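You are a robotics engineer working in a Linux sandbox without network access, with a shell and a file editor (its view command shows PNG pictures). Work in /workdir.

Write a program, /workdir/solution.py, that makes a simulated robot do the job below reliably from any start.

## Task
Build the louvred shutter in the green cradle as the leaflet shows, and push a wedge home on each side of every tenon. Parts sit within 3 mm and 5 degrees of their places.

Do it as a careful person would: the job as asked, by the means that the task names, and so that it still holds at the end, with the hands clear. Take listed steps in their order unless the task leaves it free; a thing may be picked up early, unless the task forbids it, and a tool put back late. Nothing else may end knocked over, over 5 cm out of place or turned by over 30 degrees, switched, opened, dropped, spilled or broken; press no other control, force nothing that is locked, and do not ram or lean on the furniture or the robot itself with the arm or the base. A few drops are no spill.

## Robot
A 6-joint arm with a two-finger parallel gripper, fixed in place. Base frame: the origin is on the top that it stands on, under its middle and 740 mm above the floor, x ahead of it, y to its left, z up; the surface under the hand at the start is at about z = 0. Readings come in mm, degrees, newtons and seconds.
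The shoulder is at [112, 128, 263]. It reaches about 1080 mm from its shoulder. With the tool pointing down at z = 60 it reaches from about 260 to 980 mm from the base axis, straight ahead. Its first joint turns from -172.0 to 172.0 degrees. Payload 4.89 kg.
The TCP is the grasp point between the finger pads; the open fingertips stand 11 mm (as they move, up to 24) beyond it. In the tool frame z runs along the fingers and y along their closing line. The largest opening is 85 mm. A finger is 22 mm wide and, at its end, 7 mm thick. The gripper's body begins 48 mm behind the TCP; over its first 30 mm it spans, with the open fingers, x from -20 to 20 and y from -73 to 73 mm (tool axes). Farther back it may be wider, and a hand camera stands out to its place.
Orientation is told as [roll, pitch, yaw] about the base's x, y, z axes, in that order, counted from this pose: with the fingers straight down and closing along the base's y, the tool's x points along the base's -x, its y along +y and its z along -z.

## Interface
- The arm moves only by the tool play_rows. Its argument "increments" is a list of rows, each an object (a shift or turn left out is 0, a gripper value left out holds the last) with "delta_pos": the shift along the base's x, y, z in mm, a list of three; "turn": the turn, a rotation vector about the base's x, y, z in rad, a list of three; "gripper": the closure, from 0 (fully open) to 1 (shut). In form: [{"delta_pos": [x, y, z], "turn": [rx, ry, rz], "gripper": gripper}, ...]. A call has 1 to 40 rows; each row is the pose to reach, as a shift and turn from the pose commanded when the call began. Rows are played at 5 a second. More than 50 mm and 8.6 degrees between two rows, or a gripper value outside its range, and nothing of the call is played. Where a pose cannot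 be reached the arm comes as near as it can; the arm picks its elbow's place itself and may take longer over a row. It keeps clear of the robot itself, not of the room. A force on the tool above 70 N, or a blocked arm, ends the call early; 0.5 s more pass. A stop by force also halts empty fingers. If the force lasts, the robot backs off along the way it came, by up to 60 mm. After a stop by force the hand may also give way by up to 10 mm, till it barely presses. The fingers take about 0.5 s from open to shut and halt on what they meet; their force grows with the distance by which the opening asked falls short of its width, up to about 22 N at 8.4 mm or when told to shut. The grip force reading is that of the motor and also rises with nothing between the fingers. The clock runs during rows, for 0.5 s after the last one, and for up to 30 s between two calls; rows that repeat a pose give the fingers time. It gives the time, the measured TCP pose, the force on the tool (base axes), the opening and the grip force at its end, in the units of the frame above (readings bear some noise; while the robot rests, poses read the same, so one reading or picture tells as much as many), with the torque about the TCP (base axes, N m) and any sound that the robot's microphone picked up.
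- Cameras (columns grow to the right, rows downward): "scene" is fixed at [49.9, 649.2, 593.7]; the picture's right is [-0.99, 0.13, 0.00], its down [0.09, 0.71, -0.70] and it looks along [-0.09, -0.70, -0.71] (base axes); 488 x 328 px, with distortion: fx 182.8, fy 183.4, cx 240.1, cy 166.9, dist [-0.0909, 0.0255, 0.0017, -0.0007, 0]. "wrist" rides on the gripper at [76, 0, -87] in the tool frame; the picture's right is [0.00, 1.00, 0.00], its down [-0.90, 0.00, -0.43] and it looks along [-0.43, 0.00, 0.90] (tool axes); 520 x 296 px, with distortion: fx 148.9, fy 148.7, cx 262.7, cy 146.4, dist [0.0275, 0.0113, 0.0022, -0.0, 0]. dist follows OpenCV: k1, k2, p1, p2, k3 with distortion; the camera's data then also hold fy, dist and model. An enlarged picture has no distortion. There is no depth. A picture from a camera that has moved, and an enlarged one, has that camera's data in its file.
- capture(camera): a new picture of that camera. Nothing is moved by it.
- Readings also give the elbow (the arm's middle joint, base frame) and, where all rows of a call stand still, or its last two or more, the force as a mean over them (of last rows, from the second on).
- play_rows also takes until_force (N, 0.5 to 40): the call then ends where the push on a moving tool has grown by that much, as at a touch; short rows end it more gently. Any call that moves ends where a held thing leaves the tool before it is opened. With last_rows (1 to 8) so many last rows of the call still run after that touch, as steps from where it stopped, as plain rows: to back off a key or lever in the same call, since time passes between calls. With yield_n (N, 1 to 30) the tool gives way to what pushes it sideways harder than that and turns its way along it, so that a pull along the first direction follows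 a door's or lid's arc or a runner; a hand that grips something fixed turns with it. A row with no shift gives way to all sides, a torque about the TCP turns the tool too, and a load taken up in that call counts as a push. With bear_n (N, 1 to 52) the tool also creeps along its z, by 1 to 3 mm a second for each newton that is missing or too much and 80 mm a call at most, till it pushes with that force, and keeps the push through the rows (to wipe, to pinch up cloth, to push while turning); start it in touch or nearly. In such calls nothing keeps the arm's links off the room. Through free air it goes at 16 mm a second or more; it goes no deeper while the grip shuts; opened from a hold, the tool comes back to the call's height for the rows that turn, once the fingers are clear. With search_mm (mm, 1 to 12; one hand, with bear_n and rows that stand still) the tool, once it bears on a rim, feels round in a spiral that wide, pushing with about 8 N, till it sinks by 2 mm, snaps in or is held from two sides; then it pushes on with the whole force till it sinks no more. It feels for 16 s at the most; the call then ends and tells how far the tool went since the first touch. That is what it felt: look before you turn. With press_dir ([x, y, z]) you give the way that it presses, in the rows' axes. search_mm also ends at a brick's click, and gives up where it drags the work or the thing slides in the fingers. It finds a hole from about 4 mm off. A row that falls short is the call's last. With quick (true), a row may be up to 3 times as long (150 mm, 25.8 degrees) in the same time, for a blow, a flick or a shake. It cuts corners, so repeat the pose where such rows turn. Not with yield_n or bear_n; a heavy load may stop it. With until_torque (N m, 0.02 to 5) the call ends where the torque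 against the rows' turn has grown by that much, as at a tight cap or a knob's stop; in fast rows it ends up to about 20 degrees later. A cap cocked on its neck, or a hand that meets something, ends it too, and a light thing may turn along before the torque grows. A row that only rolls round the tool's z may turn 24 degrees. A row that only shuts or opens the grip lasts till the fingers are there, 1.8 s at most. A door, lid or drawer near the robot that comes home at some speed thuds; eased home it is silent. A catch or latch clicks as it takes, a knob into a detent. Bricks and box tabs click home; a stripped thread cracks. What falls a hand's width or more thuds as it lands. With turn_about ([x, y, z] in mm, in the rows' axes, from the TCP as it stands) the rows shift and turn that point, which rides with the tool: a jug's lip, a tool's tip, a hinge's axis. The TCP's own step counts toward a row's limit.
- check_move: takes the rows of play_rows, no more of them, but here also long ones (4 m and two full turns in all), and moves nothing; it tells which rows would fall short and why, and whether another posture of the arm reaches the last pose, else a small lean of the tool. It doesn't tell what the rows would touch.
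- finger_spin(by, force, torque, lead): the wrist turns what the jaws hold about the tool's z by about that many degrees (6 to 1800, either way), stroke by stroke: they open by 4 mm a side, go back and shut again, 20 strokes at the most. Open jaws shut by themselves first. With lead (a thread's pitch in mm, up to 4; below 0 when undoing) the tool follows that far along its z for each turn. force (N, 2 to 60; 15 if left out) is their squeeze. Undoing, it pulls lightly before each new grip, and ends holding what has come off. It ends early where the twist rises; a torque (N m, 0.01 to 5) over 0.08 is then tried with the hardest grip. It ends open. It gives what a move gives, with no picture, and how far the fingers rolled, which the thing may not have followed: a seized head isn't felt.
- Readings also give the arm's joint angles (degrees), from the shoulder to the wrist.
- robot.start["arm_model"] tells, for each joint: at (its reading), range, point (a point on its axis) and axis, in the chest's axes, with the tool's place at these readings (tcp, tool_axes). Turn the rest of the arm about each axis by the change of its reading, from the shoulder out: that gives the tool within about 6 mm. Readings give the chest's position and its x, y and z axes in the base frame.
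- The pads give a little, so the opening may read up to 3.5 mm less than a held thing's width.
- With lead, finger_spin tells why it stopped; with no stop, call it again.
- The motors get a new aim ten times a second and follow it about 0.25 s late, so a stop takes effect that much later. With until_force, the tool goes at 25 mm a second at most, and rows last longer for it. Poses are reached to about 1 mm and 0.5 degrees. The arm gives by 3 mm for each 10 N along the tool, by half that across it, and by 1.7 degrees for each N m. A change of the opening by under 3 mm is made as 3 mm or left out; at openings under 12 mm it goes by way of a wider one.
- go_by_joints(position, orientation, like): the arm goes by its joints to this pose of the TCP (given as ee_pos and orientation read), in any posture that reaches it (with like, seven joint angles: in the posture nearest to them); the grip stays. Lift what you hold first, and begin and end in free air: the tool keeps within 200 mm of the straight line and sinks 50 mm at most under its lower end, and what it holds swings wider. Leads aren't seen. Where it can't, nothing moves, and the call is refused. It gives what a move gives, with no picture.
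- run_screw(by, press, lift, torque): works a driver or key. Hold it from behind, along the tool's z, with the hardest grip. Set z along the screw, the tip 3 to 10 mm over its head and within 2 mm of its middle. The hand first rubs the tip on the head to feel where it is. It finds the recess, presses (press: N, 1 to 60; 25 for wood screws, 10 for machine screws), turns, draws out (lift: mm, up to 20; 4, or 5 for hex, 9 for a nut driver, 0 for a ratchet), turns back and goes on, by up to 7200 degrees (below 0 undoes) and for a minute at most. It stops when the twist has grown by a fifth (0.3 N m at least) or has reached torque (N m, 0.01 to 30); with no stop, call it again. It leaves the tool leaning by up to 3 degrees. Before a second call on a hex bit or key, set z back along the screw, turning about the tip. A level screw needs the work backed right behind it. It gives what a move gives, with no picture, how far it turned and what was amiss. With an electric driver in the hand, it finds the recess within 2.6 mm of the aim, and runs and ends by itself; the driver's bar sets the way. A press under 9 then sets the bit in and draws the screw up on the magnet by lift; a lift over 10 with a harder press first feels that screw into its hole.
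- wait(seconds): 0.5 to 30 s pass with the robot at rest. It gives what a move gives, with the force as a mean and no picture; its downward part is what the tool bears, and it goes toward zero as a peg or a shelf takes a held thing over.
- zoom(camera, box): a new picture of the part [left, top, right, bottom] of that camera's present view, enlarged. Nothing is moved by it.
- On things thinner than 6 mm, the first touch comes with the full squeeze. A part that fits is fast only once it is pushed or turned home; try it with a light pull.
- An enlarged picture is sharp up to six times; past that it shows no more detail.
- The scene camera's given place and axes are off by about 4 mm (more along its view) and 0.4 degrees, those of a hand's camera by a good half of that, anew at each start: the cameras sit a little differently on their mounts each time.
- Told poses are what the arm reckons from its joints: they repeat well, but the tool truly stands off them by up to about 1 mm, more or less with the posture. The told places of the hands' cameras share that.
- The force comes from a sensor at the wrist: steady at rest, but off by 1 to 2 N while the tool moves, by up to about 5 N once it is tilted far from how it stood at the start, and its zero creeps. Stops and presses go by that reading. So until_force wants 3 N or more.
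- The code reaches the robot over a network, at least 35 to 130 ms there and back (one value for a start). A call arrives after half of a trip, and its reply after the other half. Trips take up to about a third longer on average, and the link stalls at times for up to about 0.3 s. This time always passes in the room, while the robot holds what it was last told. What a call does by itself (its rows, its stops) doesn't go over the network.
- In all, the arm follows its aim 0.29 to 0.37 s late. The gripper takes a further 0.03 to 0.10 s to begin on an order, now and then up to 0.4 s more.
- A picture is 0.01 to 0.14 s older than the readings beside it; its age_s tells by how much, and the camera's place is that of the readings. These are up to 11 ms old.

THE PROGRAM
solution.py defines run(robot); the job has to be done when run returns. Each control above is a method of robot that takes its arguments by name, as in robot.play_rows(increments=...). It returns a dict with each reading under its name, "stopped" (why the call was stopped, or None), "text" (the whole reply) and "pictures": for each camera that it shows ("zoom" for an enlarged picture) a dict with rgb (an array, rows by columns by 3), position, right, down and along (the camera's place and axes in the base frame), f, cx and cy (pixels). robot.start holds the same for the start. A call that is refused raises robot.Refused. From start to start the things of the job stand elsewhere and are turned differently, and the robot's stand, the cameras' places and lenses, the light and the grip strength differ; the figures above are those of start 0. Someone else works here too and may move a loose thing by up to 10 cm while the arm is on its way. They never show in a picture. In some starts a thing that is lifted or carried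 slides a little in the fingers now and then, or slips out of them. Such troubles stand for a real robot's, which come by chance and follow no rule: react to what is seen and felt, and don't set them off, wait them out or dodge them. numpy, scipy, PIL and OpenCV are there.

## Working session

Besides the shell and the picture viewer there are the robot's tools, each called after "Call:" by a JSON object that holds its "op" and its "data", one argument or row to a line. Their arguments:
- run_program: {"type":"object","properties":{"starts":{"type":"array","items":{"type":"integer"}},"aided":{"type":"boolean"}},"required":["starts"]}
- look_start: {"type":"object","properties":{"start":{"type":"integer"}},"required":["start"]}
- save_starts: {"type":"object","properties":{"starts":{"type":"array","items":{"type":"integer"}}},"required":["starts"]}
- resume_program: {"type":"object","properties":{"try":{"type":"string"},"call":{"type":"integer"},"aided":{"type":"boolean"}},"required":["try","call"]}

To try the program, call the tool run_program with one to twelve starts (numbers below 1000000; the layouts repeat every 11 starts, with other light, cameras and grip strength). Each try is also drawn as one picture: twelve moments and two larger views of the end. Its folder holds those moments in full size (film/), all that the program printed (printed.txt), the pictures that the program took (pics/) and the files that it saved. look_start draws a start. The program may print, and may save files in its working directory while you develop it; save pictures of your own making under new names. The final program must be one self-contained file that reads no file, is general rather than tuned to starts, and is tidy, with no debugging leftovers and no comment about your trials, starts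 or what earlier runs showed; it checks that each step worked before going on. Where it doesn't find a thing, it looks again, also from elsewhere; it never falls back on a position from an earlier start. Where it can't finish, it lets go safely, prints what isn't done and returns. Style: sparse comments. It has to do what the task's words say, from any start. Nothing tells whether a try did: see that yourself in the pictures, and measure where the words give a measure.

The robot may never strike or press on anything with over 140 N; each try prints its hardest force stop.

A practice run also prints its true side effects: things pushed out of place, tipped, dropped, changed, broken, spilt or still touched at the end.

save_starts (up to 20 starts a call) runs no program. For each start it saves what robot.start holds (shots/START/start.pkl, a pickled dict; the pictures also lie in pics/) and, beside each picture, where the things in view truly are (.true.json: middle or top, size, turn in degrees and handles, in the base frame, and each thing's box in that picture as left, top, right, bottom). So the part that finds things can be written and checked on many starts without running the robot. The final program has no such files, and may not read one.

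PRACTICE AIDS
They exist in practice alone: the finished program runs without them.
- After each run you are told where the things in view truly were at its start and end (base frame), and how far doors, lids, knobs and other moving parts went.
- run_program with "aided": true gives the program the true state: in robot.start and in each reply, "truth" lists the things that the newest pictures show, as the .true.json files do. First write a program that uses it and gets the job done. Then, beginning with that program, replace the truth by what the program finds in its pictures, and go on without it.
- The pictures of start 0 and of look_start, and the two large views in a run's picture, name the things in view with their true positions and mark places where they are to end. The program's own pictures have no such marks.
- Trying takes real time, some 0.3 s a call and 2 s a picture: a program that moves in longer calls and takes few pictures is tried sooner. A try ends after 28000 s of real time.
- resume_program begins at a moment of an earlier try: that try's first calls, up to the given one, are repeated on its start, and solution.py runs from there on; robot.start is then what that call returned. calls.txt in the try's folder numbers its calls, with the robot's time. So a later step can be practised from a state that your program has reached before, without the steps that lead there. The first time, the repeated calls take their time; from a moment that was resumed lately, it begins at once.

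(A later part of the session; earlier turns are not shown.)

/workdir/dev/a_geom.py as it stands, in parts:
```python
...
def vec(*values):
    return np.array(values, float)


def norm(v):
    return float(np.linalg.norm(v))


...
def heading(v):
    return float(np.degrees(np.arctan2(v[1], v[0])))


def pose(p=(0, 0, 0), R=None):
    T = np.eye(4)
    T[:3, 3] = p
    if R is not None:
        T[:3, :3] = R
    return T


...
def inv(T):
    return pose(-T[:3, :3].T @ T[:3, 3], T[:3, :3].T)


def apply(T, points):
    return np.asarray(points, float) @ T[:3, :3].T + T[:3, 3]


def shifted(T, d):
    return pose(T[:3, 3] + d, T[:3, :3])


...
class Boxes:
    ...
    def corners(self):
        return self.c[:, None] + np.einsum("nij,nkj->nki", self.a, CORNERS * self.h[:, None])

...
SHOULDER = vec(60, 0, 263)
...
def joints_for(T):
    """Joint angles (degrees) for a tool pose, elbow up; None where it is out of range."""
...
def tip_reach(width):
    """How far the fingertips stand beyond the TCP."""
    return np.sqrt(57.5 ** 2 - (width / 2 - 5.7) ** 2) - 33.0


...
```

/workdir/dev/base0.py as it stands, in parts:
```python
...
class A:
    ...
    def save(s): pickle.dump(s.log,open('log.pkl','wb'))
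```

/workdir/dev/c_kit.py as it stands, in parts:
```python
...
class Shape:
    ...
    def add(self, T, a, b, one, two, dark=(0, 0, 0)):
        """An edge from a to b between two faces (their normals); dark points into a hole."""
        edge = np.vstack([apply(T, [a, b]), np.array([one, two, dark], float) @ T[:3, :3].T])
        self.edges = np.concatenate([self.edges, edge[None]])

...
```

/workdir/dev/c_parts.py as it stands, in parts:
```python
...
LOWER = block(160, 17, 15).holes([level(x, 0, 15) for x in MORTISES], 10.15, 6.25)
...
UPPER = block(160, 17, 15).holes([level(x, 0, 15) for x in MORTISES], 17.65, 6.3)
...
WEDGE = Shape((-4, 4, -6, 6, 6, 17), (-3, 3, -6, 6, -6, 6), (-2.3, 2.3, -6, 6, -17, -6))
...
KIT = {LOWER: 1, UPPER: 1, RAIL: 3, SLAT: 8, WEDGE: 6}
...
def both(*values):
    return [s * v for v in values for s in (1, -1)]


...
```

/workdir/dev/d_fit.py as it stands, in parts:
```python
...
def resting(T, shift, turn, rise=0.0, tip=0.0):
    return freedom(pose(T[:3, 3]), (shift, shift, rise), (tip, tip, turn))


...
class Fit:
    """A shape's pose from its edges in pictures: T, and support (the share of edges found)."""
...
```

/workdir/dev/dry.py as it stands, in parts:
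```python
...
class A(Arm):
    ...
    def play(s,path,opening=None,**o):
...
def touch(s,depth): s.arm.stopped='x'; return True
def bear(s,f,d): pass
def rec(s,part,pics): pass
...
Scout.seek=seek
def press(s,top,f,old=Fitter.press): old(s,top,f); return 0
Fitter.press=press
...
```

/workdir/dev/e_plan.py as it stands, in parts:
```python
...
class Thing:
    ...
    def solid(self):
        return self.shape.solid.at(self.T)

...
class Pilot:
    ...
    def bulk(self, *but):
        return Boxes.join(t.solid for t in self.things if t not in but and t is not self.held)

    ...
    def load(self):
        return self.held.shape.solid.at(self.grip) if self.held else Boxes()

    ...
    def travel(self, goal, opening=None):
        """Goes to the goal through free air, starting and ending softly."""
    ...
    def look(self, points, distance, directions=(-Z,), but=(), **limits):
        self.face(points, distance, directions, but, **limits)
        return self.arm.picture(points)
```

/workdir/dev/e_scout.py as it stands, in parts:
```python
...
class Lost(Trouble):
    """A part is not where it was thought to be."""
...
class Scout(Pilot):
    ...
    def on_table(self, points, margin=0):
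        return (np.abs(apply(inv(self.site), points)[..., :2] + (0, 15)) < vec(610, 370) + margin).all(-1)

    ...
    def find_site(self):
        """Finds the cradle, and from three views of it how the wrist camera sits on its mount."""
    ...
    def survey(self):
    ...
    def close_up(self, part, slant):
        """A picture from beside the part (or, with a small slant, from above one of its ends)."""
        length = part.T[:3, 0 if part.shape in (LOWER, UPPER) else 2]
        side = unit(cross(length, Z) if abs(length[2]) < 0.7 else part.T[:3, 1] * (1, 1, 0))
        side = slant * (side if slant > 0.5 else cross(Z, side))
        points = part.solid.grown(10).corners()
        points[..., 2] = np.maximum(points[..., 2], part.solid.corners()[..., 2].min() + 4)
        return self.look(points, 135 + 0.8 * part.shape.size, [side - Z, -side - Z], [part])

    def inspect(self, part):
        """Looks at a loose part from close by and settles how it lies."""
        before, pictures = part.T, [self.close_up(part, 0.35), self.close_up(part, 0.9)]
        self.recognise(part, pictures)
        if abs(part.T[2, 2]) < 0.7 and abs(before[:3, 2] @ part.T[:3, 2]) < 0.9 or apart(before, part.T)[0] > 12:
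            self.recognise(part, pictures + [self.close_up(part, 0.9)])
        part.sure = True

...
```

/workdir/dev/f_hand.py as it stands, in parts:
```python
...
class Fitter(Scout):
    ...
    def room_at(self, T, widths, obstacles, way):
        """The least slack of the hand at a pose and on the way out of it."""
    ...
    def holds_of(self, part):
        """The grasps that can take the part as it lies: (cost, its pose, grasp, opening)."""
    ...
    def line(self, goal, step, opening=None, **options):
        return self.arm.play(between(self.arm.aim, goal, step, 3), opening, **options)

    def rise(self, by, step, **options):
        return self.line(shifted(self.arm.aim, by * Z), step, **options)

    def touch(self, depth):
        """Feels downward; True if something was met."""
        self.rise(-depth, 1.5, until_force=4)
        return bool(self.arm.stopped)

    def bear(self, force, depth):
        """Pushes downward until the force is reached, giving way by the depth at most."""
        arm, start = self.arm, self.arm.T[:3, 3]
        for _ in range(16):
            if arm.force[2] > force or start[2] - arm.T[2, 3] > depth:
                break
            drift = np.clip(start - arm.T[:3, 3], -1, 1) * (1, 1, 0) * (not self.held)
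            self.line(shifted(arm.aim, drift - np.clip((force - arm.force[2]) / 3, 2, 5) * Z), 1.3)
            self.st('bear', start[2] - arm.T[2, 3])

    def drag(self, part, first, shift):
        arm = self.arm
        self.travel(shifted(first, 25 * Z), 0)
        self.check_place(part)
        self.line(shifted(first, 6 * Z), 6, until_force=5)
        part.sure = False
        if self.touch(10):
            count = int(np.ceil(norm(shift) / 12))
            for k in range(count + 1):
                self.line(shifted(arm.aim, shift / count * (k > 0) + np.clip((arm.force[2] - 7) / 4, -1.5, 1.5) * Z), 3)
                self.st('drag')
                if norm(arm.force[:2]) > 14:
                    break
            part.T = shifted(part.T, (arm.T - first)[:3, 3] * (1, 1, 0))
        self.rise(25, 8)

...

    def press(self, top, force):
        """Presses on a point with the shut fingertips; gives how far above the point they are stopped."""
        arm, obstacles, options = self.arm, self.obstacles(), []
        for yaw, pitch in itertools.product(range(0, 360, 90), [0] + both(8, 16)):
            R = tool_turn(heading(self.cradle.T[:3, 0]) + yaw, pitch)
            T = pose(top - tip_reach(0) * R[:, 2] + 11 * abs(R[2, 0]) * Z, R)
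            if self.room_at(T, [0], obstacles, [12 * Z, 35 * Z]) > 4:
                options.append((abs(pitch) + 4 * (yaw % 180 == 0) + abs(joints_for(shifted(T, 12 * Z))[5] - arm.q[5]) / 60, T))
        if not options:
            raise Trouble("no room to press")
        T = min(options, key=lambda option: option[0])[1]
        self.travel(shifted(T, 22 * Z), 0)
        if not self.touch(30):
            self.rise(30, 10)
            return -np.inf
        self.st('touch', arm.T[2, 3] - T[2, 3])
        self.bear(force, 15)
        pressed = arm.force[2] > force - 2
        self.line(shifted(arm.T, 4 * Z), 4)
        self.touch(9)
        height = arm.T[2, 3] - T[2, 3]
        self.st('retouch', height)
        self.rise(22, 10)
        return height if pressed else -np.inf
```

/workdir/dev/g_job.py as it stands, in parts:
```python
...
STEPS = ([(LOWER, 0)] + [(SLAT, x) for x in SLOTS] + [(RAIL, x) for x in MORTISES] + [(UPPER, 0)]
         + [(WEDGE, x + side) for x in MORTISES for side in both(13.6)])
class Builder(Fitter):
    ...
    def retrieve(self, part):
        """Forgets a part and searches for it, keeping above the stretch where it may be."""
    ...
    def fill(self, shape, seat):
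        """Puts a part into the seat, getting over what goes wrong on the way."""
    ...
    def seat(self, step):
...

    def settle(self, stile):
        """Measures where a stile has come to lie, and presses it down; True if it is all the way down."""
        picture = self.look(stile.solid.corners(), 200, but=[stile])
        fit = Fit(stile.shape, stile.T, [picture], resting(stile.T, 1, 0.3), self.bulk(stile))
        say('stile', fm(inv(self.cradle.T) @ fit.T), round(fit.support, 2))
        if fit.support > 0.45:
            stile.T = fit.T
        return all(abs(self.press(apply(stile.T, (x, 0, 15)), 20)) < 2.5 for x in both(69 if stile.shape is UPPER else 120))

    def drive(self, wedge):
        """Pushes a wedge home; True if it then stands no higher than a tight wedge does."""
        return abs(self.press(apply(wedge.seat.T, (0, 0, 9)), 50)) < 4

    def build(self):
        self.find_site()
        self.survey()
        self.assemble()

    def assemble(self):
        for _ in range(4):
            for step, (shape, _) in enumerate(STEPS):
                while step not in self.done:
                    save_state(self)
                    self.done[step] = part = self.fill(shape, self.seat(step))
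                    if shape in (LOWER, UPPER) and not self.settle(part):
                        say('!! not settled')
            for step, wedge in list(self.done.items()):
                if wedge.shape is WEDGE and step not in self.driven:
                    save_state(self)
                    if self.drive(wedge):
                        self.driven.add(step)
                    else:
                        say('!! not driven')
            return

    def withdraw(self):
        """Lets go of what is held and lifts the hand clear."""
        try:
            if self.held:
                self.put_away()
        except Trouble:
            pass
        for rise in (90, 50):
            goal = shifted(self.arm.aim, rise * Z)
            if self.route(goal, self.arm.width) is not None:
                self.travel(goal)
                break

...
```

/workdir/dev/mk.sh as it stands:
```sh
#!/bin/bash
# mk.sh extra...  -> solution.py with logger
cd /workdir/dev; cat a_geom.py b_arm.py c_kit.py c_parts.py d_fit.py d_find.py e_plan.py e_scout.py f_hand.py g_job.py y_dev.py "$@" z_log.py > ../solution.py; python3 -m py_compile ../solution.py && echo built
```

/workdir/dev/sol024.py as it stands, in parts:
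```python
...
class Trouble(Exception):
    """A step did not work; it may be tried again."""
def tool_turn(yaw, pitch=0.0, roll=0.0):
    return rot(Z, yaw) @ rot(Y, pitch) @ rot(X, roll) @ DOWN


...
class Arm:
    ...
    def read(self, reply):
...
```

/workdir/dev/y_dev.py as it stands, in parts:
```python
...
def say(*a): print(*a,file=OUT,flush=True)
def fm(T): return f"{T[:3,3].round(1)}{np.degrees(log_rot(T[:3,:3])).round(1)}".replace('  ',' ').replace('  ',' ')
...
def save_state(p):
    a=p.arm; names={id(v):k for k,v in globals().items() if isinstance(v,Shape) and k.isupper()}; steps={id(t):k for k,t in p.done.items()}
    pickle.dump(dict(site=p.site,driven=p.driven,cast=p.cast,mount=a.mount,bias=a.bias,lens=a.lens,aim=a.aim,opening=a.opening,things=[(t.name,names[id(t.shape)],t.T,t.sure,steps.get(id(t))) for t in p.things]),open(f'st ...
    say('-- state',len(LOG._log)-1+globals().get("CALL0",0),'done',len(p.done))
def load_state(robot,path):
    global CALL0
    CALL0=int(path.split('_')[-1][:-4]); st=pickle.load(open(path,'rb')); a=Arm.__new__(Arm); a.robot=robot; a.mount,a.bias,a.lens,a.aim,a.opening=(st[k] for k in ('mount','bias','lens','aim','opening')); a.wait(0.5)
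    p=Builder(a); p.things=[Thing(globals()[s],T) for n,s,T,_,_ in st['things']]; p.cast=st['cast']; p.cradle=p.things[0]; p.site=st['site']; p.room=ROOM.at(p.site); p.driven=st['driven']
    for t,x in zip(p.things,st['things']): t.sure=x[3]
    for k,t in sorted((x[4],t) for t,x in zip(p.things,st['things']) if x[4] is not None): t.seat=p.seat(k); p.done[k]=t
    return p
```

```bash
cd /workdir/runs && python3 - <<'E'
import pickle,numpy as np
L=pickle.load(open('026_start22/log.pkl','rb'))
for k,(n,kw,r) in enumerate(L):
    if isinstance(r,dict) and r.get('stopped') and 'grown' not in r['stopped'] and 'grew' not in r['stopped']:
        print(k,kw.get('until_force'),len(kw.get('increments',[])),np.round(kw['increments'][-1]['delta_pos'],1),r['ee_pos'],r['contact_force'],r['stopped'][:110])
E
sed -n '60,135p' 026_start22/notes.txt | cut -c1-118 | sed 's/stopped in row/STOP/; s/: the force on.*//'
```

```text
71 4 20 [  0.   0. -30.] [396.1, 99.4, 67.9] [-0.5, -0.3, 1.7] stopped in row 18: the force on the tool changed by as much as was asked; the commanded pose now lies on the r
75 4 6 [ 0.  0. -9.] [396.4, 99.4, 68.2] [-0.8, 0.1, 1.6] stopped in row 5: the force on the tool changed by as much as was asked; the commanded pose now lies on the ro
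78 4 20 [  0.   0. -30.] [225.9, 270.1, 67.9] [-1.1, -0.4, 1.6] stopped in row 17: the force on the tool changed by as much as was asked; the commanded pose now lies on the r
79 None 4 [ 0.  0. -5.] [225.8, 270.0, 68.0] [-2.5, -0.3, 6.7] stopped in row 4: the force on the tool passed its limit at 102 N (the readings are from after the stop); the 
80 None 4 [ 0.1  0.1 -4.4] [226.2, 270.3, 67.9] [4.7, 6.0, 6.9] stopped in row 4: the force on the tool passed its limit at 115 N (the readings are from after the stop); the 
81 None 4 [-0.3 -0.2 -4.4] [225.9, 270.1, 68.0] [-1.2, 0.8, 0.2] stopped in row 1: the force on the tool passed its limit at 77 N (the readings are from after the stop); the c
82 None 4 [ 0.  0. -5.] [226.4, 270.3, 68.8] [-0.2, 0.9, 1.8] stopped in row 4: the force on the tool passed its limit at 70 N (the readings are from after the stop); the c
83 None 4 [-0.5 -0.2 -5. ] [225.9, 270.2, 68.2] [0.0, 0.0, -0.7] stopped in row 4: the force on the tool passed its limit at 101 N (the readings are from after the stop); the 
84 None 4 [ 0.  -0.1 -5. ] [225.2, 269.7, 68.8] [-2.9, -2.1, -1.2] stopped in row 4: the force on the tool passed its limit at 94 N (the readings are from after the stop); the c
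85 None 4 [ 0.7  0.4 -5. ] [226.0, 270.4, 68.1] [-0.7, 0.9, 1.0] stopped in row 1: the force on the tool passed its limit at 72 N (the readings are from after the stop); the c
86 None 4 [-0.1 -0.3 -5. ] [226.0, 270.3, 67.9] [-1.4, -0.7, 1.1] stopped in row 4: the force on the tool passed its limit at 81 N (the readings are from after the stop); the c
87 None 4 [-0.1 -0.2 -5. ] [226.2, 270.6, 68.2] [-0.7, 0.1, 0.6] stopped in row 4: the force on the tool passed its limit at 70 N (the readings are from after the stop); the c
91 4 6 [ 0.  0. -9.] [225.7, 270.2, 67.9] [-9.2, -6.7, 30.1] stopped in row 5: the force on the tool changed by as much as was asked; the commanded pose now lies on the ro
107 4 8 [ 0.  0. -9.] [237.2, 257.3, 162.7] [-1.0, 0.0, 1.0] stopped in row 5: the force on the tool changed by as much as was asked; the commanded pose now lies on the ro
113 4 8 [ 0.  0. -9.] [237.0, 257.1, 162.5] [-0.9, 1.0, 1.1] stopped in row 6: the force on the tool changed by as much as was asked; the commanded pose now lies on the ro
121 6 4 [ 0.   0.  -7.8] [237.7, 258.0, 149.8] [-1.4, -0.9, 1.6] stopped in row 4: the force on the tool changed by as much as was asked; the commanded pose now lies on the ro
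143 4 8 [ 0.  0. -9.] [254.7, 237.7, 157.5] [-0.6, -0.2, -0.4] stopped in row 5: the force on the tool changed by as much as was asked; the commanded pose now lies on the ro
149 4 8 [ 0.  0. -9.] [253.7, 237.8, 157.2] [-0.4, -0.7, 0.9] stopped in row 6: the force on the tool changed by as much as was asked; the commanded pose now lies on the ro
155 4 8 [ 0.  0. -9.] [254.3, 237.3, 157.0] [-0.7, -0.1, 0.1] stopped in row 7: the force on the tool changed by as much as was asked; the commanded pose now lies on the ro
159 4 8 [ 0.  0. -9.] [254.2, 237.5, 157.4] [-1.2, 0.3, 0.8] stopped in row 6: the force on the tool changed by as much as was asked; the commanded pose now lies on the ro
167 4 8 [ 0.  0. -9.] [254.3, 237.8, 157.3] [-0.9, 0.0, 0.1] stopped in row 6: the force on the tool changed by as much as was asked; the commanded pose now lies on the ro
242 4 8 [ 0.  0. -9.] [335.2, 159.6, 158.1] [-0.9, -0.8, 1.0] stopped in row 6: the force on the tool changed by as much as was asked; the commanded pose now lies on the ro
247 4 8 [ 0.  0. -9.] [334.9, 160.6, 158.3] [-0.7, 0.2, 0.7] stopped in row 6: the force on the tool changed by as much as was asked; the commanded pose now lies on the ro
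405 4 8 [ 0.  0. -9.] [408.8, 87.5, 147.1] [-1.7, -0.7, 0.6] stopped in row 5: the force on the tool changed by as much as was asked; the commanded pose now lies on the ro
409 4 8 [ 0.  0. -9.] [408.6, 87.8, 147.1] [-1.1, -0.6, 0.6] stopped in row 5: the force on the tool changed by as much as was asked; the commanded pose now lies on the ro
414 4 8 [ 0.  0. -9.] [410.5, 87.8, 148.0] [-1.3, -0.5, 0.3] stopped in row 4: the force on the tool changed by as much as was asked; the commanded pose now lies on the ro
422 4 8 [ 0.  0. -9.] [408.7, 87.3, 147.2] [-1.3, 0.6, 0.4] stopped in row 6: the force on the tool changed by as much as was asked; the commanded pose now lies on the ro
428 4 8 [ 0.  0. -9.] [410.0, 86.1, 148.0] [-2.0, -0.2, 0.7] stopped in row 5: the force on the tool changed by as much as was asked; the commanded pose now lies on the ro
435 6 4 [ 0.   0.  -7.4] [409.3, 87.2, 135.2] [-1.2, -0.8, 1.0] stopped in row 4: the force on the tool changed by as much as was asked; the commanded pose now lies on the ro
475 4 20 [  0.   0. -30.] [360.3, 134.9, 188.1] [-1.2, -0.5, 0.8] stopped in row 18: the force on the tool changed by as much as was asked; the commanded pose now lies on the r
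480 4 6 [ 0.  0. -9.] [360.7, 135.0, 188.0] [-1.1, -0.5, 0.9] stopped in row 5: the force on the tool changed by as much as was asked; the commanded pose now lies on the ro
483 4 20 [  0.   0. -30.] [262.7, 232.0, 188.0] [-0.8, -0.8, 2.0] stopped in row 18: the force on the tool changed by as much as was asked; the commanded pose now lies on the r
487 4 6 [ 0.  0. -9.] [263.0, 232.5, 187.9] [-2.0, -0.5, 1.7] stopped in row 5: the force on the tool changed by as much as was asked; the commanded pose now lies on the ro
637 4 20 [  0.   0. -30.] [226.7, 274.2, 204.3] [-1.0, 0.3, 2.2] stopped in row 19: the force on the tool changed by as much as was asked; the commanded pose now lies on the r
644 4 6 [ 0.  0. -9.] [226.8, 274.2, 204.2] [-1.3, 0.4, 1.7] stopped in row 5: the force on the tool changed by as much as was asked; the commanded pose now lies on the ro
647 4 20 [  0.   0. -30.] [206.5, 292.9, 204.6] [-0.9, -0.2, 2.6] stopped in row 18: the force on the tool changed by as much as was asked; the commanded pose now lies on the r
654 4 6 [ 0.  0. -9.] [207.3, 293.6, 204.1] [-1.2, 0.0, 2.2] stopped in row 4: the force on the tool changed by as much as was asked; the commanded pose now lies on the ro
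657 4 20 [  0.   0. -30.] [320.7, 174.1, 204.0] [-1.7, 0.0, 1.8] stopped in row 18: the force on the tool changed by as much as was asked; the commanded pose now lies on the r
664 4 6 [ 0.  0. -9.] [320.6, 173.8, 203.9] [-1.4, 0.3, 2.4] stopped in row 4: the force on the tool changed by as much as was asked; the commanded pose now lies on the ro
667 4 20 [  0.   0. -30.] [302.7, 193.4, 203.9] [-0.7, -0.1, 1.4] stopped in row 17: the force on the tool changed by as much as was asked; the commanded pose now lies on the r
674 4 6 [ 0.  0. -9.] [303.1, 193.4, 204.0] [-0.6, -0.1, 1.6] stopped in row 5: the force on the tool changed by as much as was asked; the commanded pose now lies on the ro
677 4 20 [  0.   0. -30.] [419.4, 76.1, 204.0] [-1.5, 0.3, 1.3] stopped in row 18: the force on the tool changed by as much as was asked; the commanded pose now lies on the r
684 4 6 [ 0.  0. -9.] [420.7, 77.1, 203.9] [-1.4, 0.6, 1.6] stopped in row 5: the force on the tool changed by as much as was asked; the commanded pose now lies on the ro
687 4 20 [  0.   0. -30.] [399.7, 95.0, 204.0] [-1.4, 0.1, 1.4] stopped in row 17: the force on the tool changed by as much as was asked; the commanded pose now lies on the r
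694 4 6 [ 0.  0. -9.] [399.5, 95.2, 204.0] [-2.0, 0.5, 1.6] stopped in row 4: the force on the tool changed by as much as was asked; the commanded pose now lies on the ro
pre slat [ 0.7 -0.6 0.1][ 0.3 0. -0. ] 0.75 160
    down  t 168 aim-p [ 0.1  0.2 -0.2] F [-0.8  0.5  0.4] w 50.4  
    shut  t 169 aim-p [-0.   0.1 -0.3] F [-1.2 -0.5  0.8] w 32.0  
    lift  t 171 aim-p [ 0.5 -0.1  0.2] F [-0.6 -0.3 -0.6] w 32.0  
  held [-3.2 1.1 -0. ][-0.2 -1.4 -0.3] 0.72 90 slid [-1.2 0.6 -2.9][ 0.1 -0.8 -0. ] 0.77
  base [ 0.5 -0.9 0. ][0. 0. 0.] 0.79 295 [0.05 0.04 0.16]
  held [ 0. 0.1 -0. ][-0. 0.2 0.1] 0.76 114 slid [ 0.2 0.1 -0.2][0. 0.2 0.1] 0.76
  base [ 0.7 -1.3 0. ][ 0. 0. -0.] 0.74 214 [0.1  0.08 0.38]
  servo [-0.24  0.03  0.1 ] 0.25
    rim h=1.1 t 183 aim-p [0. 0. 0.] F [-1.  0.  1.] w 32.0 STOP 5
  held [ 0.4 -0.1 -0. ][0.1 0.2 0.1] 0.77 115 slid [ 0.1 -0.1 0.4][0. 0.1 0. ] 0.77
  base [ 0.4 -1.5 0. ][ 0. 0. -0.] 0.72 217 [0.1  0.08 0.39]
  servo [0.04 0.6  0.1 ] 0.2
  servo [-0.06  0.6   0.2 ] 0.2
  servo [-0.16  0.1   0.2 ] 0.2
    rim h=0.3 t 191 aim-p [0. 0. 0.] F [-0.9  1.   1.1] w 32.0 STOP 6
  held [-0. 0. 0.][ 0. 0.1 -0.2] 0.76 113 slid [-0. 0. 0.][ 0. 0.1 -0.2] 0.76
  base [ 0.5 -1.5 0. ][ 0. 0. -0.] 0.7 226 [0.1  0.08 0.39]
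  servo [0.87 0.64 0.11] 0.34
  servo [ 0.36  0.84 -0.19] 0.26
  servo [0.57 0.74 0.01] 0.34
  servo [ 0.07 -0.16  0.41] 0.34
    rim h=-6.2 t 200 aim-p [-0.7 -0.4  0.2] F [-0.6 -0.5  0.2] w 32.0  
    in h=1.6 t 202 aim-p [0. 0. 0.] F [-1.4 -0.9  1.6] w 32.0 STOP 4
    bear h=0.0 t 203 aim-p [-0.2 -0.1 -2.1] F [-2.1 -1.4  7.3] w 32.0  
    bear h=0.1 t 204 aim-p [-0.5 -0.4 -4. ] F [-3.3 -1.4 13.6] w 32.0  
    ease  t 205 aim-p [-0.2 -0.3  0.2] F [-0.3 -1.   1.2] w 32.0  
after [ 0.7 -0.5 0. ][ 0.6 0.1 -0.1] 0.62 149
-- state 128 done 2
== grasp slat [467. -31.  63.] 6.0 0 0 32 [ 0. -4. 43.] to [254. 242.  86.] call 129
pre slat [-0.7 0.4 0.1][-0.3 -0.1 0.1] 0.69 162
    down  t 221 aim-p [0.1 0.3 0.4] F [-0.6  0.2 -0.1] w 50.0  
    shut  t 222 aim-p [0.1 0.4 0.4] F [-0.8 -0.2  0.4] w 32.0  
    lift  t 224 aim-p [ 0.5  0.3 -0. ] F [-0.1 -0.2  0.1] w 32.0  
  held [ 0. 0.4 -0. ][ 0.3 -0.1 0.1] 0.76 122 slid [-0.7 0.6 0.9][ 0.1 -0.3 0. ] 0.77
  base [-0.4 -0.4 0. ][ 0. 0. -0.1] 0.7 169 [0.04 0.04 0.23]
  held [-0.1 0.5 -0. ][-0.4 0. -0.1] 0.73 107 slid [-0.6 0.1 0.7][-0.1 -0.2 0.1] 0.73
  base [-0.6 -0.3 0. ][ 0. 0. -0.1] 0.71 203 [0.11 0.1  0.48]
  servo [ 0.8   0.75 -0.13] 0.22
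  servo [-0.1   0.25 -0.03] 0.22
    rim h=-0.6 t 236 aim-p [0. 0. 0.] F [-0.6 -0.2 -0.4] w 32.0 STOP 5
  held [-0. -0. 0.][0. 0. 0.1] 0.73 107 slid [-0.5 -0.4 0.7][ 0.3 -0.2 0.3] 0.73
  base [-0.7 -0.3 0. ][ 0. 0. -0.1] 0.72 202 [0.11 0.1  0.47]
  servo [ 0.6   0.43 -0.23] 0.03
  servo [-0.79  0.24 -0.23] 0.26
  servo [-0.19 -0.16  0.37] 0.26
    rim h=-0.9 t 244 aim-p [0. 0. 0.] F [-0.4 -0.7  0.9] w 32.0 STOP 6
  held [ 0.1 -0.2 0. ][ 0.1 0. -0. ] 0.7 105 slid [-0.4 -0.4 0.6][ 0.4 -0.1 0.2] 0.7
  base [-0.6 -0.4 0. ][ 0. 0. -0.1] 0.72 202 [0.11 0.1  0.48]
  servo [-0.5  -1.35 -0.27] 0.34
  servo [0.1  0.65 0.13] 0.34
  servo [-0.1  -0.15 -0.17] 0.34
    rim h=-1.0 t 251 aim-p [0. 0. 0.] F [-0.7 -0.1  0.1] w 32.0 STOP 7
  held [-0. -0. 0.][ 0. 0. -0.1] 0.7 106 slid [-0.4 -0.3 0.6][ 0.2 -0.1 -0. ] 0.7
  base [-0.3 -0. 0. ][ 0. 0. -0.1] 0.73 204 [0.11 0.1  0.48]
  servo [-0.1  -0.17 -0.76] 0.24
    rim h=-0.6 t 256 aim-p [0. 0. 0.] F [-1.2  0.3  0.8] w 32.0 STOP 6
  held [-0. -0.3 -0. ][ 0.3 -0. 0.3] 0.74 106 slid [-0.6 -0.2 0.8][ 0.2 -0.3 0.3] 0.74
  base [-0.7 0. 0. ][ 0. 0. -0.1] 0.73 206 [0.11 0.1  0.48]
  servo [0.64 0.11 0.13] 0.16
  servo [-0.36  0.11  0.03] 0.16
  servo [-0.16  0.41  0.33] 0.16
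  servo [ 0.44  0.21 -0.37] 0.16
  servo [ 0.24  0.21 -0.17] 0.16
    rim h=-0.7 t 266 aim-p [0. 0. 0.] F [-0.9  0.   0.1] w 32.0 STOP 6
  held [-0. -0. 0.][ 0. -0. 0.2] 0.74 109 slid [-0.5 0.1 0.6][-0.1 -0.2 0.1] 0.74
  base [-0.7 -0. 0. ][ 0. 0. -0.1] 0.72 205 [0.1  0.1  0.48]
  servo [-0.73 -0.87 -0.88] 0.28
  servo [-0.13  0.63  0.62] 0.28
  servo [ 0.27 -0.27 -0.18] 0.28
    rim h=-6.1 t 274 aim-p [ 0.2 -0.1  0.1] F [-0.6 -0.1  0.6] w 32.0  
    in h=0.3 t 276 aim-p [ 0.4 -0.2 -0.2] F [-0.6  0.2  1.6] w 32.0  
    bear h=0.1 t 277 aim-p [ 0.1 -0.3 -2.2] F [-0.6  0.   6.3] w 32.0  
    bear h=0.1 t 278 aim-p [ 0.2 -0.3 -4.2] F [-0.2  0.  12. ] w 32.0  
    ease  t 279 aim-p [ 0.5 -0.2  0.2] F [-0.2  1.   0.8] w 32.0  
after [-0.8 -0.2 0. ][-0.6 -0.1 -0.2] 0.78 151
```

```bash
cd /workdir/runs && python3 - <<'E'
import pickle,numpy as np
L=pickle.load(open('026_start22/log.pkl','rb'))
for k in [71,72,73,74]+list(range(77,93)):
    n,kw,r=L[k]; print(k,r['time_s'],r['ee_pos'],r['orientation'],r['contact_force'],r['ft_torque'],r['gripper_width'],r['grip_force'])
print(L[79][2]['text'][:700]); print(L[78][2]['joint angles'],L[78][2]['elbow'])
E
```

```text
71 122.0 [396.1, 99.4, 67.9] [0.0, 0.2, 45.2] [-0.5, -0.3, 1.7] [0.06, -0.12, 0.02] 0.0 18.7
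72 123.6 [396.1, 99.4, 67.9] [0.0, 0.1, 45.2] [-4.0, 0.1, 16.6] [0.04, -0.02, 0.01] 0.0 16.1
73 124.8 [396.1, 99.4, 67.8] [0.0, 0.1, 45.2] [-5.7, 0.1, 23.2] [0.05, -0.01, 0.04] 0.0 15.8
74 126.2 [396.1, 99.3, 71.8] [0.0, 0.3, 45.2] [-1.1, -0.5, 1.1] [0.08, -0.17, 0.01] 0.0 18.7
77 132.2 [225.2, 269.8, 90.8] [0.2, -0.2, 45.1] [-1.5, -0.8, 1.3] [0.11, -0.22, 0.02] 0.0 19.0
78 136.3 [225.9, 270.1, 67.9] [0.2, -0.2, 45.2] [-1.1, -0.4, 1.6] [0.09, -0.19, 0.01] 0.0 15.6
79 137.7 [225.8, 270.0, 68.0] [0.2, -0.1, 45.2] [-2.5, -0.3, 6.7] [-0.19, -0.09, 0.03] 0.0 18.9
80 139.1 [226.2, 270.3, 67.9] [0.2, 0.0, 45.2] [4.7, 6.0, 6.9] [-0.05, -0.07, 0.02] 0.0 16.2
81 139.8 [225.9, 270.1, 68.0] [0.2, 0.1, 45.2] [-1.2, 0.8, 0.2] [-0.09, -0.2, 0.02] 0.0 18.2
82 141.1 [226.4, 270.3, 68.8] [0.2, -0.1, 45.2] [-0.2, 0.9, 1.8] [-0.07, -0.09, 0.02] 0.0 18.8
83 142.6 [225.9, 270.2, 68.2] [0.2, 0.0, 45.2] [0.0, 0.0, -0.7] [0.03, -0.04, 0.0] 0.0 18.8
84 144.0 [225.2, 269.7, 68.8] [0.3, 0.4, 45.2] [-2.9, -2.1, -1.2] [0.16, -0.31, 0.0] 0.0 18.7
85 144.7 [226.0, 270.4, 68.1] [0.2, 0.0, 45.2] [-0.7, 0.9, 1.0] [-0.08, -0.17, 0.01] 0.0 18.7
86 146.5 [226.0, 270.3, 67.9] [0.2, 0.0, 45.2] [-1.4, -0.7, 1.1] [0.09, -0.2, 0.02] 0.0 18.6
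87 147.8 [226.2, 270.6, 68.2] [0.2, 0.0, 45.2] [-0.7, 0.1, 0.6] [0.0, -0.13, 0.01] 0.0 18.3
88 149.4 [226.0, 270.5, 67.7] [0.2, 0.0, 45.2] [-4.0, -1.7, 18.0] [-0.12, -0.08, 0.02] 0.0 15.6
89 150.6 [226.0, 270.5, 67.7] [0.3, -0.1, 45.2] [-3.6, 1.9, 23.4] [-0.14, 0.01, 0.01] 0.0 16.2
90 152.0 [225.7, 270.4, 71.2] [0.2, -0.1, 45.2] [-0.7, 0.5, -0.4] [-0.07, -0.11, 0.01] 0.0 18.7
91 153.6 [225.7, 270.2, 67.9] [0.2, 0.0, 45.2] [-9.2, -6.7, 30.1] [-0.21, 0.22, -0.04] 0.0 18.7
92 154.9 [225.4, 270.2, 89.9] [0.2, -0.1, 45.2] [-0.5, -0.6, -0.7] [0.08, -0.07, 0.0] 0.0 18.6
time_s: 137.7
ee_pos: [225.8, 270.0, 68.0]
orientation: [0.2, -0.1, 45.2]
contact_force: [-2.5, -0.3, 6.7]
ft_torque: [-0.19, -0.09, 0.03]
gripper_width: 0.0
grip_force: 18.9
joint angles: [33.2, 8.9, 0.0, 153.2, 162.2, 89.8, -11.9]
elbow: [111.2, 41.9, 683.0]
joints allow a turn about the tool's z of: [180.0, -160.0]
chest position: [-0.0, -0.0, 263.1]
chest axes: [[1.0, 0.0, 0.0], [0.0, 1.0, 0.0], [0.0, 0.0, 1.0]]
stops so far: 1, the hardest at 102 N
stopped in row 4: the force on the tool passed its limit at 102 N (the readings are from after the stop); the commanded pose is now the measured one
[33.2, 8.9, 0.0, 153.2, 162.3, 89.8, -11.9] [111.2, 41.9, 683.0]
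```

View /workdir/runs/026_start22/film.png

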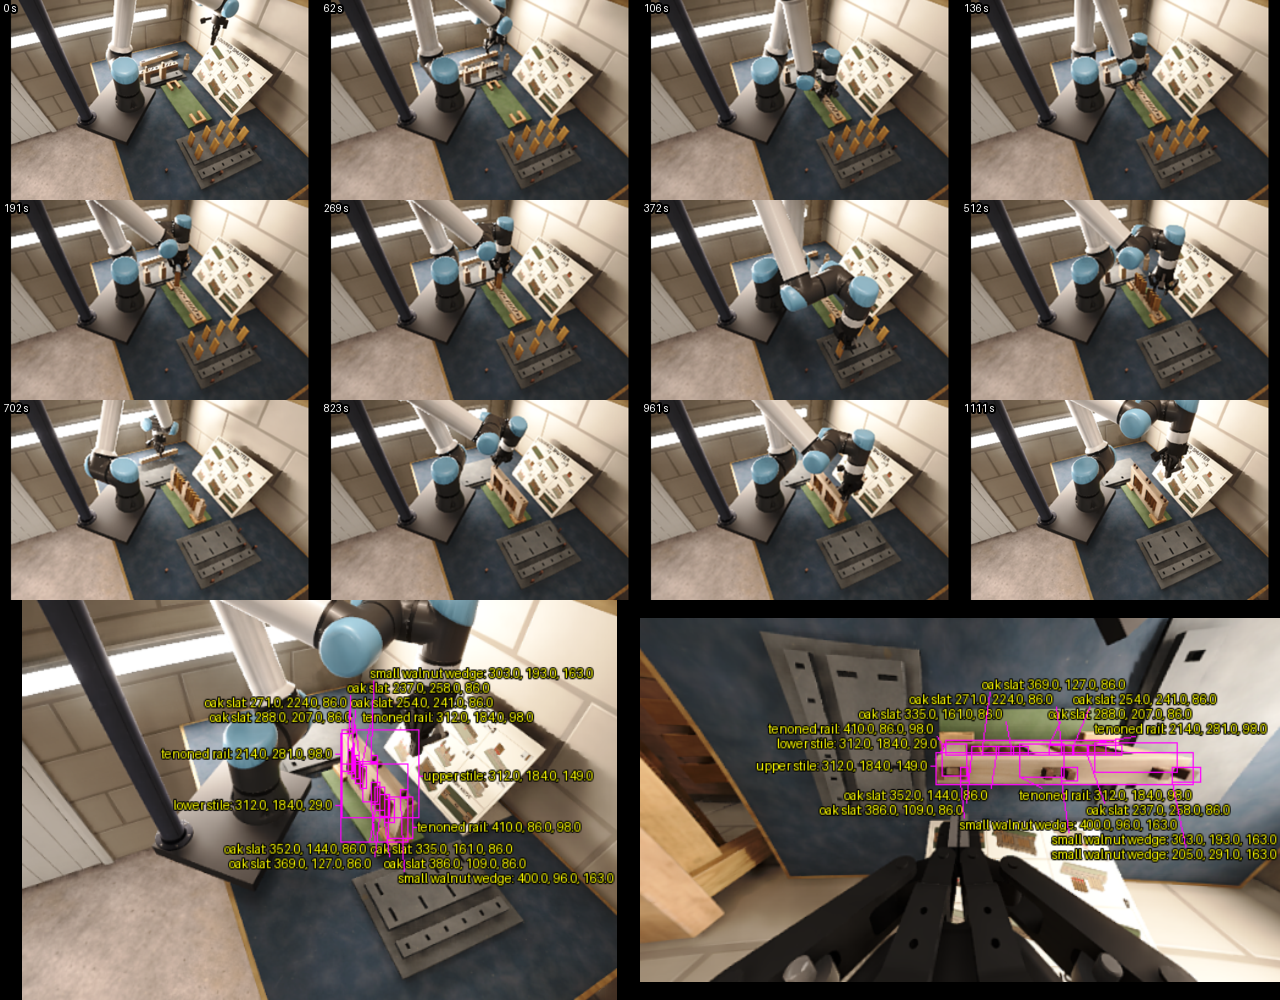

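```bash
cd /workdir/runs && ls 026_start22 026_start22/film | grep -v state | tr '\n' ' '; python3 - <<'E'
import pickle,numpy as np
from PIL import Image
L=pickle.load(open('026_start22/log.pkl','rb'))
seen={}
for k,(n,kw,r) in enumerate(L):
    if isinstance(r,dict) and k>600:
        for x in r.get('truth') or []:
            if 'wedge' in x['name'] and x['centre'][2]>100: seen[round(x['centre'][0]/8)]=(k,x)
for v in seen.values(): print(v)
im=Image.open('026_start22/film.png'); im.crop((900,700,1240,820)).resize((1360,480),Image.LANCZOS).save('/workdir/pics/m.png')
E
```

```text
026_start22: calls.txt film film.png log.pkl notes.txt pics printed.txt solution.py  026_start22/film: 00_0s.png 01_62s.png 02_106s.png 03_136s.png 04_191s.png 05_269s.png 06_372s.png 07_512s.png 08_702s.png 09_823s.png 10_961s.png 11_1111s.png (696, {'name': 'small walnut wedge', 'centre': [303.0, 193.0, 163.0], 'size': [9.0, 12.0, 34.0], 'yaw': -45.0, 'tilt': 0, 'foot_top_z': [146.0, 180.0]})
(696, {'name': 'small walnut wedge', 'centre': [205.0, 291.0, 163.0], 'size': [9.0, 12.0, 34.0], 'yaw': 135.0, 'tilt': 0, 'foot_top_z': [146.0, 180.0]})
(696, {'name': 'small walnut wedge', 'centre': [400.0, 96.0, 163.0], 'size': [9.0, 12.0, 34.0], 'yaw': -44.0, 'tilt': 0, 'foot_top_z': [146.0, 180.0]})
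```

View /workdir/pics/m.png

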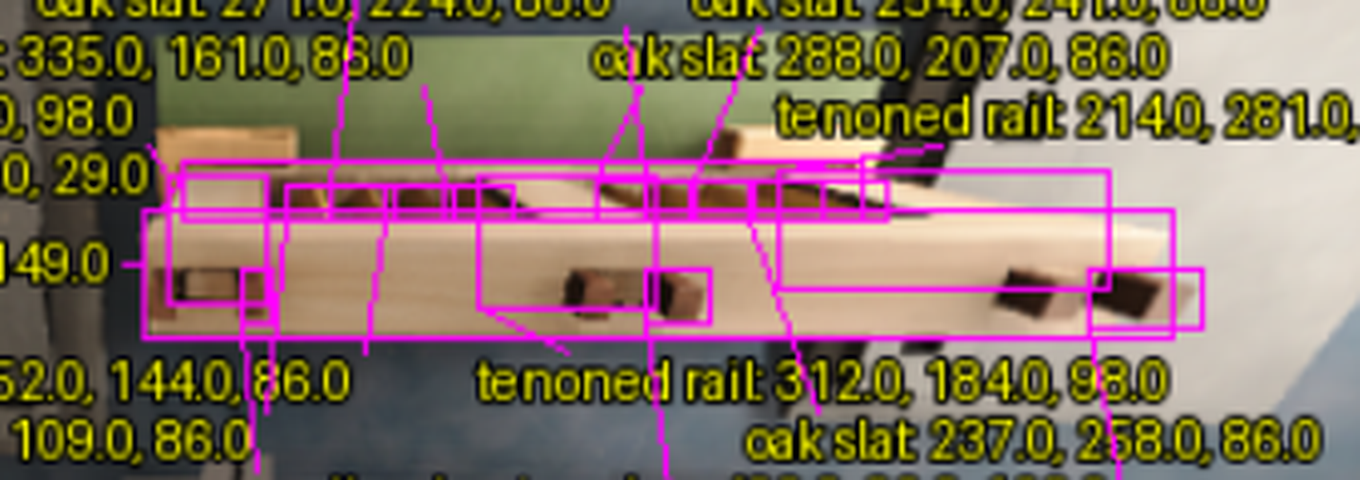

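```bash
cd /workdir/dev && python3 - <<'E'
s=open('f_hand.py').read()
a=s.index('    def bear(self'); b=s.index('    def drag(self')
s=s[:a]+'''    def bear(self, force, depth):
        """Pushes downward, giving way by the depth at most; True once the force is reached."""
        arm, start = self.arm, self.arm.T[2, 3]
        for _ in range(16):
            if arm.force[2] > force or start - arm.T[2, 3] > depth:
                break
            if not self.rise(-np.clip((force - arm.force[2]) / 3, 2, 5), 1.3):
                return False
            self.st('bear', start - arm.T[2, 3])
        return arm.force[2] > force

'''+s[b:]
a=s.index('    def press(self')
s=s[:a]+'''    def tip_poses(self, top):
        """The tool's poses with the shut fingertips on a point of the shutter, the best first."""
        obstacles, options = self.obstacles(), []
        for yaw, pitch in itertools.product(range(0, 360, 90), [0] + both(8, 16)):
            R = tool_turn(heading(self.cradle.T[:3, 0]) + yaw, pitch)
            T = pose(top - tip_reach(0) * R[:, 2] + 6 * abs(R[2, 0]) * Z, R)
            if self.room_at(T, [0], obstacles, [12 * Z, 30 * Z]) > 4:
                twist = abs(joints_for(shifted(T, 12 * Z))[5] - self.arm.q[5])
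                options.append((abs(pitch) + 4 * (yaw % 180 == 0) + twist / 60, T))
        if not options:
            raise Trouble("no room to press")
        return [T for _, T in sorted(options, key=lambda option: option[0])]

    def press(self, top, force, unless_below=-np.inf):
        """Presses on a point with the shut fingertips; gives how far above the point they are then stopped."""
        arm = self.arm
        for T in self.tip_poses(top)[:3]:
            self.travel(shifted(T, 22 * Z), 0)
            height = arm.T[2, 3] - T[2, 3] if self.touch(30) else None
            self.st('touch', height)
            done = height is None or height < unless_below or self.bear(force, 18)
            if done and arm.force[2] > 10:
                self.line(shifted(arm.T, 4 * Z), 4)
                height = arm.T[2, 3] - T[2, 3] if self.touch(9) else None
                self.st('retouch', height)
            self.line(shifted(T, 24 * Z), 10)
            if done:
                return height
        raise Trouble("the push could not be made")


'''
open('f_hand.py','w').write(s)
s=open('e_scout.py').read()
s=s.replace("""        return (np.abs(apply(inv(self.site), points)[..., :2] + (0, 15)) < vec(610, 370) + margin).all(-1)""","""        within = (np.abs(apply(inv(self.site), points)[..., :2] + (0, 15)) < vec(610, 370) + margin).all(-1)
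        return within & (np.linalg.norm(points - SHOULDER, axis=-1) < 1080 + margin)""")
s=s.replace("""        return self.look(points, 135 + 0.8 * part.shape.size, [side - Z, -side - Z], [part])
""","""        return self.look(points, 135 + 0.8 * part.shape.size, [side - Z, -side - Z], [part])
""")
s=s.replace("""        before, pictures = part.T, [self.close_up(part, 0.35), self.close_up(part, 0.9)]
""","""        try:
            before, pictures = part.T, [self.close_up(part, 0.35), self.close_up(part, 0.9)]
        except Trouble:
            raise Lost(part, "cannot be seen from close by")
""")
open('e_scout.py','w').write(s)
s=open('g_job.py').read()
a=s.index('    def settle(self'); b=s.index('    def withdraw(self')
s=s[:a]+'''    def settle(self, stile):
        """Measures where a stile has come to lie; True if it is all the way down."""
        picture = self.look(stile.solid.corners(), 200, but=[stile])
        fit = Fit(stile.shape, stile.T, [picture], resting(stile.T, 1, 0.3), self.bulk(stile))
        say('stile', fm(inv(self.cradle.T) @ fit.T), round(fit.support, 2))
        if fit.support > 0.45:
            stile.T = fit.T
        if stile.shape is LOWER:
            return fit.support > 0.45
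        heights = [self.press(apply(stile.T, (x, 0, 15)), 25, unless_below=1.5) for x in both(75)]
        return all(height is not None and height < 2.5 for height in heights)

    def take_back(self, step):
        part = self.done.pop(step)
        part.seat = None
        return part

    def drive(self, step):
        """Pushes a wedge home and feels that it stands no higher than a tight wedge does."""
        height = self.press(apply(self.done[step].seat.T, (0, 0, 10)), 50)
        if height is None:
            self.retrieve(self.take_back(step))
        elif height > 3.5:
            self.take_back(step)
        else:
            self.driven.add(step)

    def assemble(self):
        for _ in range(len(STEPS) + KIT[WEDGE] + 10):
            save_state(self)
            free = [step for step in range(len(STEPS)) if step not in self.done]
            slack = [step for step, part in self.done.items() if part.shape is WEDGE and step not in self.driven]
            if free:
                self.done[free[0]] = part = self.fill(STEPS[free[0]][0], self.seat(free[0]))
                if part.shape in (LOWER, UPPER) and not self.settle(part):
                    say('!! not settled')
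                    self.take_back(free[0])
            elif slack:
                self.drive(slack[0])
            else:
                break

    def build(self):
        self.find_site()
        self.survey()
        self.assemble()

'''+s[b:]
open('g_job.py','w').write(s)
s=open('dry.py').read()
s=s.replace("def press(s,top,f,old=Fitter.press): old(s,top,f); return 0","def press(s,top,f,old=Fitter.press,**k): old(s,top,f,**k); return 0").replace("def bear(s,f,d): pass","def bear(s,f,d): return True")
open('dry.py','w').write(s)
E
cat > e13.py <<'E'
def run(robot):
    p=load_state(robot,'/workdir/runs/026_start22/state_685.pkl'); a=p.arm
    for step in (18,15):
        w=p.done[step]; hold=p.holds_of(w)[0]; g=hold[2]; tool=w.T@g.pick
        p.travel(shifted(tool,-45*tool[:3,2]),hold[3]); p.line(tool,4,until_force=7); a.play([a.aim]*4,0); p.st('shut')
        for k in range(4): p.rise(1.5,1.5); p.st('pull',a.T[2,3]-tool[2,3])
        p.line(tool,2); a.play([a.aim]*3,hold[3]); p.rise(45,10)
    print(open('notes.txt').read())
E
./mk.sh e13.py; ls /workdir/runs/026_start22/ | head -3; ls /workdir/runs/021_start10 | head -20
```

```text
built
calls.txt
film
film.png
calls.txt
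film
film.png
log.pkl
notes.txt
pics
printed.txt
solution.py
state_373.pkl
state_405.pkl
```

Call:
{"op": "resume_program", "data": {
  "try": "026_start22",
  "call": 685
}}

```text
start 22: the program ran to its end; ended at 1125 s after 21 calls; force stops 9, the hardest at 115 N; side effects: none; picture: runs/027_start22/film.png
truly, at the start (base frame, mm): lower stile middle [55.0, 393.0, 23.0], turned 45.0 degrees; upper stile middle [23.0, 533.0, 22.0], turned 52.0 degrees; tenoned rail middle [44.0, 250.0, 76.0], turned -45.0 degrees; tenoned rail middle [121.0, 329.0, 76.0], turned -45.0 degrees; tenoned rail middle [238.0, 490.0, 67.0], turned -174.0 degrees; oak slat middle [407.0, -85.0, 64.0], turned -48.0 degrees; oak slat middle [453.0, -135.0, 64.0], turned -48.0 degrees; oak slat middle [466.0, -31.0, 64.0], turned -48.0 degrees; oak slat middle [512.0, -81.0, 64.0], turned -48.0 degrees; oak slat middle [526.0, 23.0, 64.0], turned -48.0 degrees; oak slat middle [571.0, -27.0, 64.0], turned -48.0 degrees; oak slat middle [585.0, 77.0, 64.0], turned -48.0 degrees; oak slat middle [631.0, 26.0, 64.0], turned -48.0 degrees; small walnut wedge middle [345.0, -240.0, 17.0], turned -24.0 degrees; small walnut wedge middle [538.0, -217.0, 25.0], turned -63.0 degrees; small walnut wedge middle [629.0, 79.0, 25.0], turned 155.0 degrees
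truly, at the end (base frame, mm): lower stile middle [312.0, 184.0, 29.0], turned -45.0 degrees; upper stile middle [312.0, 183.0, 149.0], turned -45.0 degrees; tenoned rail middle [214.0, 281.0, 98.0], turned -45.0 degrees; tenoned rail middle [409.0, 86.0, 98.0], turned -45.0 degrees; tenoned rail middle [312.0, 184.0, 98.0], turned 135.0 degrees; oak slat middle [288.0, 207.0, 86.0], turned 0.0 degrees; oak slat middle [335.0, 161.0, 86.0], turned 0.0 degrees; oak slat middle [254.0, 241.0, 86.0], turned 0.0 degrees; oak slat middle [271.0, 224.0, 86.0], turned 0.0 degrees; oak slat middle [352.0, 144.0, 86.0], turned 0.0 degrees; oak slat middle [237.0, 258.0, 86.0], turned 0.0 degrees; oak slat middle [386.0, 110.0, 86.0], turned 0.0 degrees; oak slat middle [369.0, 127.0, 86.0], turned 0.0 degrees; small walnut wedge middle [399.0, 96.0, 163.0], turned -45.0 degrees; small walnut wedge middle [302.0, 193.0, 163.0], turned -45.0 degrees; small walnut wedge middle [420.0, 76.0, 163.0], turned 135.0 degrees
    shut  t 1101 aim-p [0.3 0.9 0.5] F [-0.8  0.7  1.3] w 11.6  
    pull h=1.6 t 1102 aim-p [ 0.2  0.7 -0.1] F [-2.3  0.3  0.5] w 11.6  
    pull h=2.7 t 1102 aim-p [0.3 0.9 0.3] F [-2.2  0.4  0. ] w 11.6  
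    pull h=4.9 t 1104 aim-p [ 0.1  0.8 -0.4] F [-1.9  0.2  0.7] w 11.6  
    pull h=5.8 t 1104 aim-p [-0.   0.9  0.2] F [-2.  -0.2  0.9] w 11.6  
    shut  t 1116 aim-p [ 0.4  0.5 -0. ] F [-1.1  0.5  1.3] w 11.6  
    pull h=1.4 t 1117 aim-p [0.5 0.4 0.1] F [-1.9  0.3  1.2] w 11.6  
    pull h=2.7 t 1118 aim-p [0.6 0.5 0.3] F [-1.2 -0.1  1. ] w 11.6  
    pull h=4.5 t 1119 aim-p [ 0.6  0.5 -0. ] F [-1.9  0.9  1. ] w 11.6  
    pull h=5.5 t 1120 aim-p [0.4 0.5 0.5] F [-1.3  0.3  0.7] w 11.6
```

```bash
cd /workdir && ls pics | head -40; for r in 002_start1 003_start7 004_start3 009_start7 010_start7; do echo $r $(ls runs/$r/pics/*.png | xargs -n1 basename | tr '\n' ' ' | cut -c1-400); done
```

```text
all_scene.png
all_wrist.png
m.png
m2.png
002_start1 000_scene.png 000_wrist.png
003_start7 000_scene.png 000_wrist.png 001_zoom.png 002_zoom.png 003_zoom.png 004_zoom.png 005_zoom.png 006_zoom.png 007_zoom.png 008_zoom.png
004_start3 000_scene.png 000_wrist.png 004_zoom.png 005_zoom.png 007_zoom.png 008_zoom.png 010_zoom.png 011_zoom.png 014_zoom.png 016_zoom.png 020_zoom.png 022_zoom.png 026_zoom.png
009_start7 000_scene.png 000_wrist.png 041_zoom.png 044_zoom.png 046_zoom.png 048_zoom.png 051_zoom.png 076_zoom.png 078_zoom.png 082_zoom.png
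010_start7 000_scene.png 000_wrist.png
```

```bash
cd /workdir && python3 - <<'E'
from PIL import Image
import glob
fs=sorted(glob.glob('runs/003_start7/pics/00[1-8]_zoom.png'))
W=Image.new('RGB',(1280,364))
for k,f in enumerate(fs): W.paste(Image.open(f).resize((320,182)),(k%4*320,k//4*182))
W.save('pics/m.png')
E
```

```text
(no output)
```

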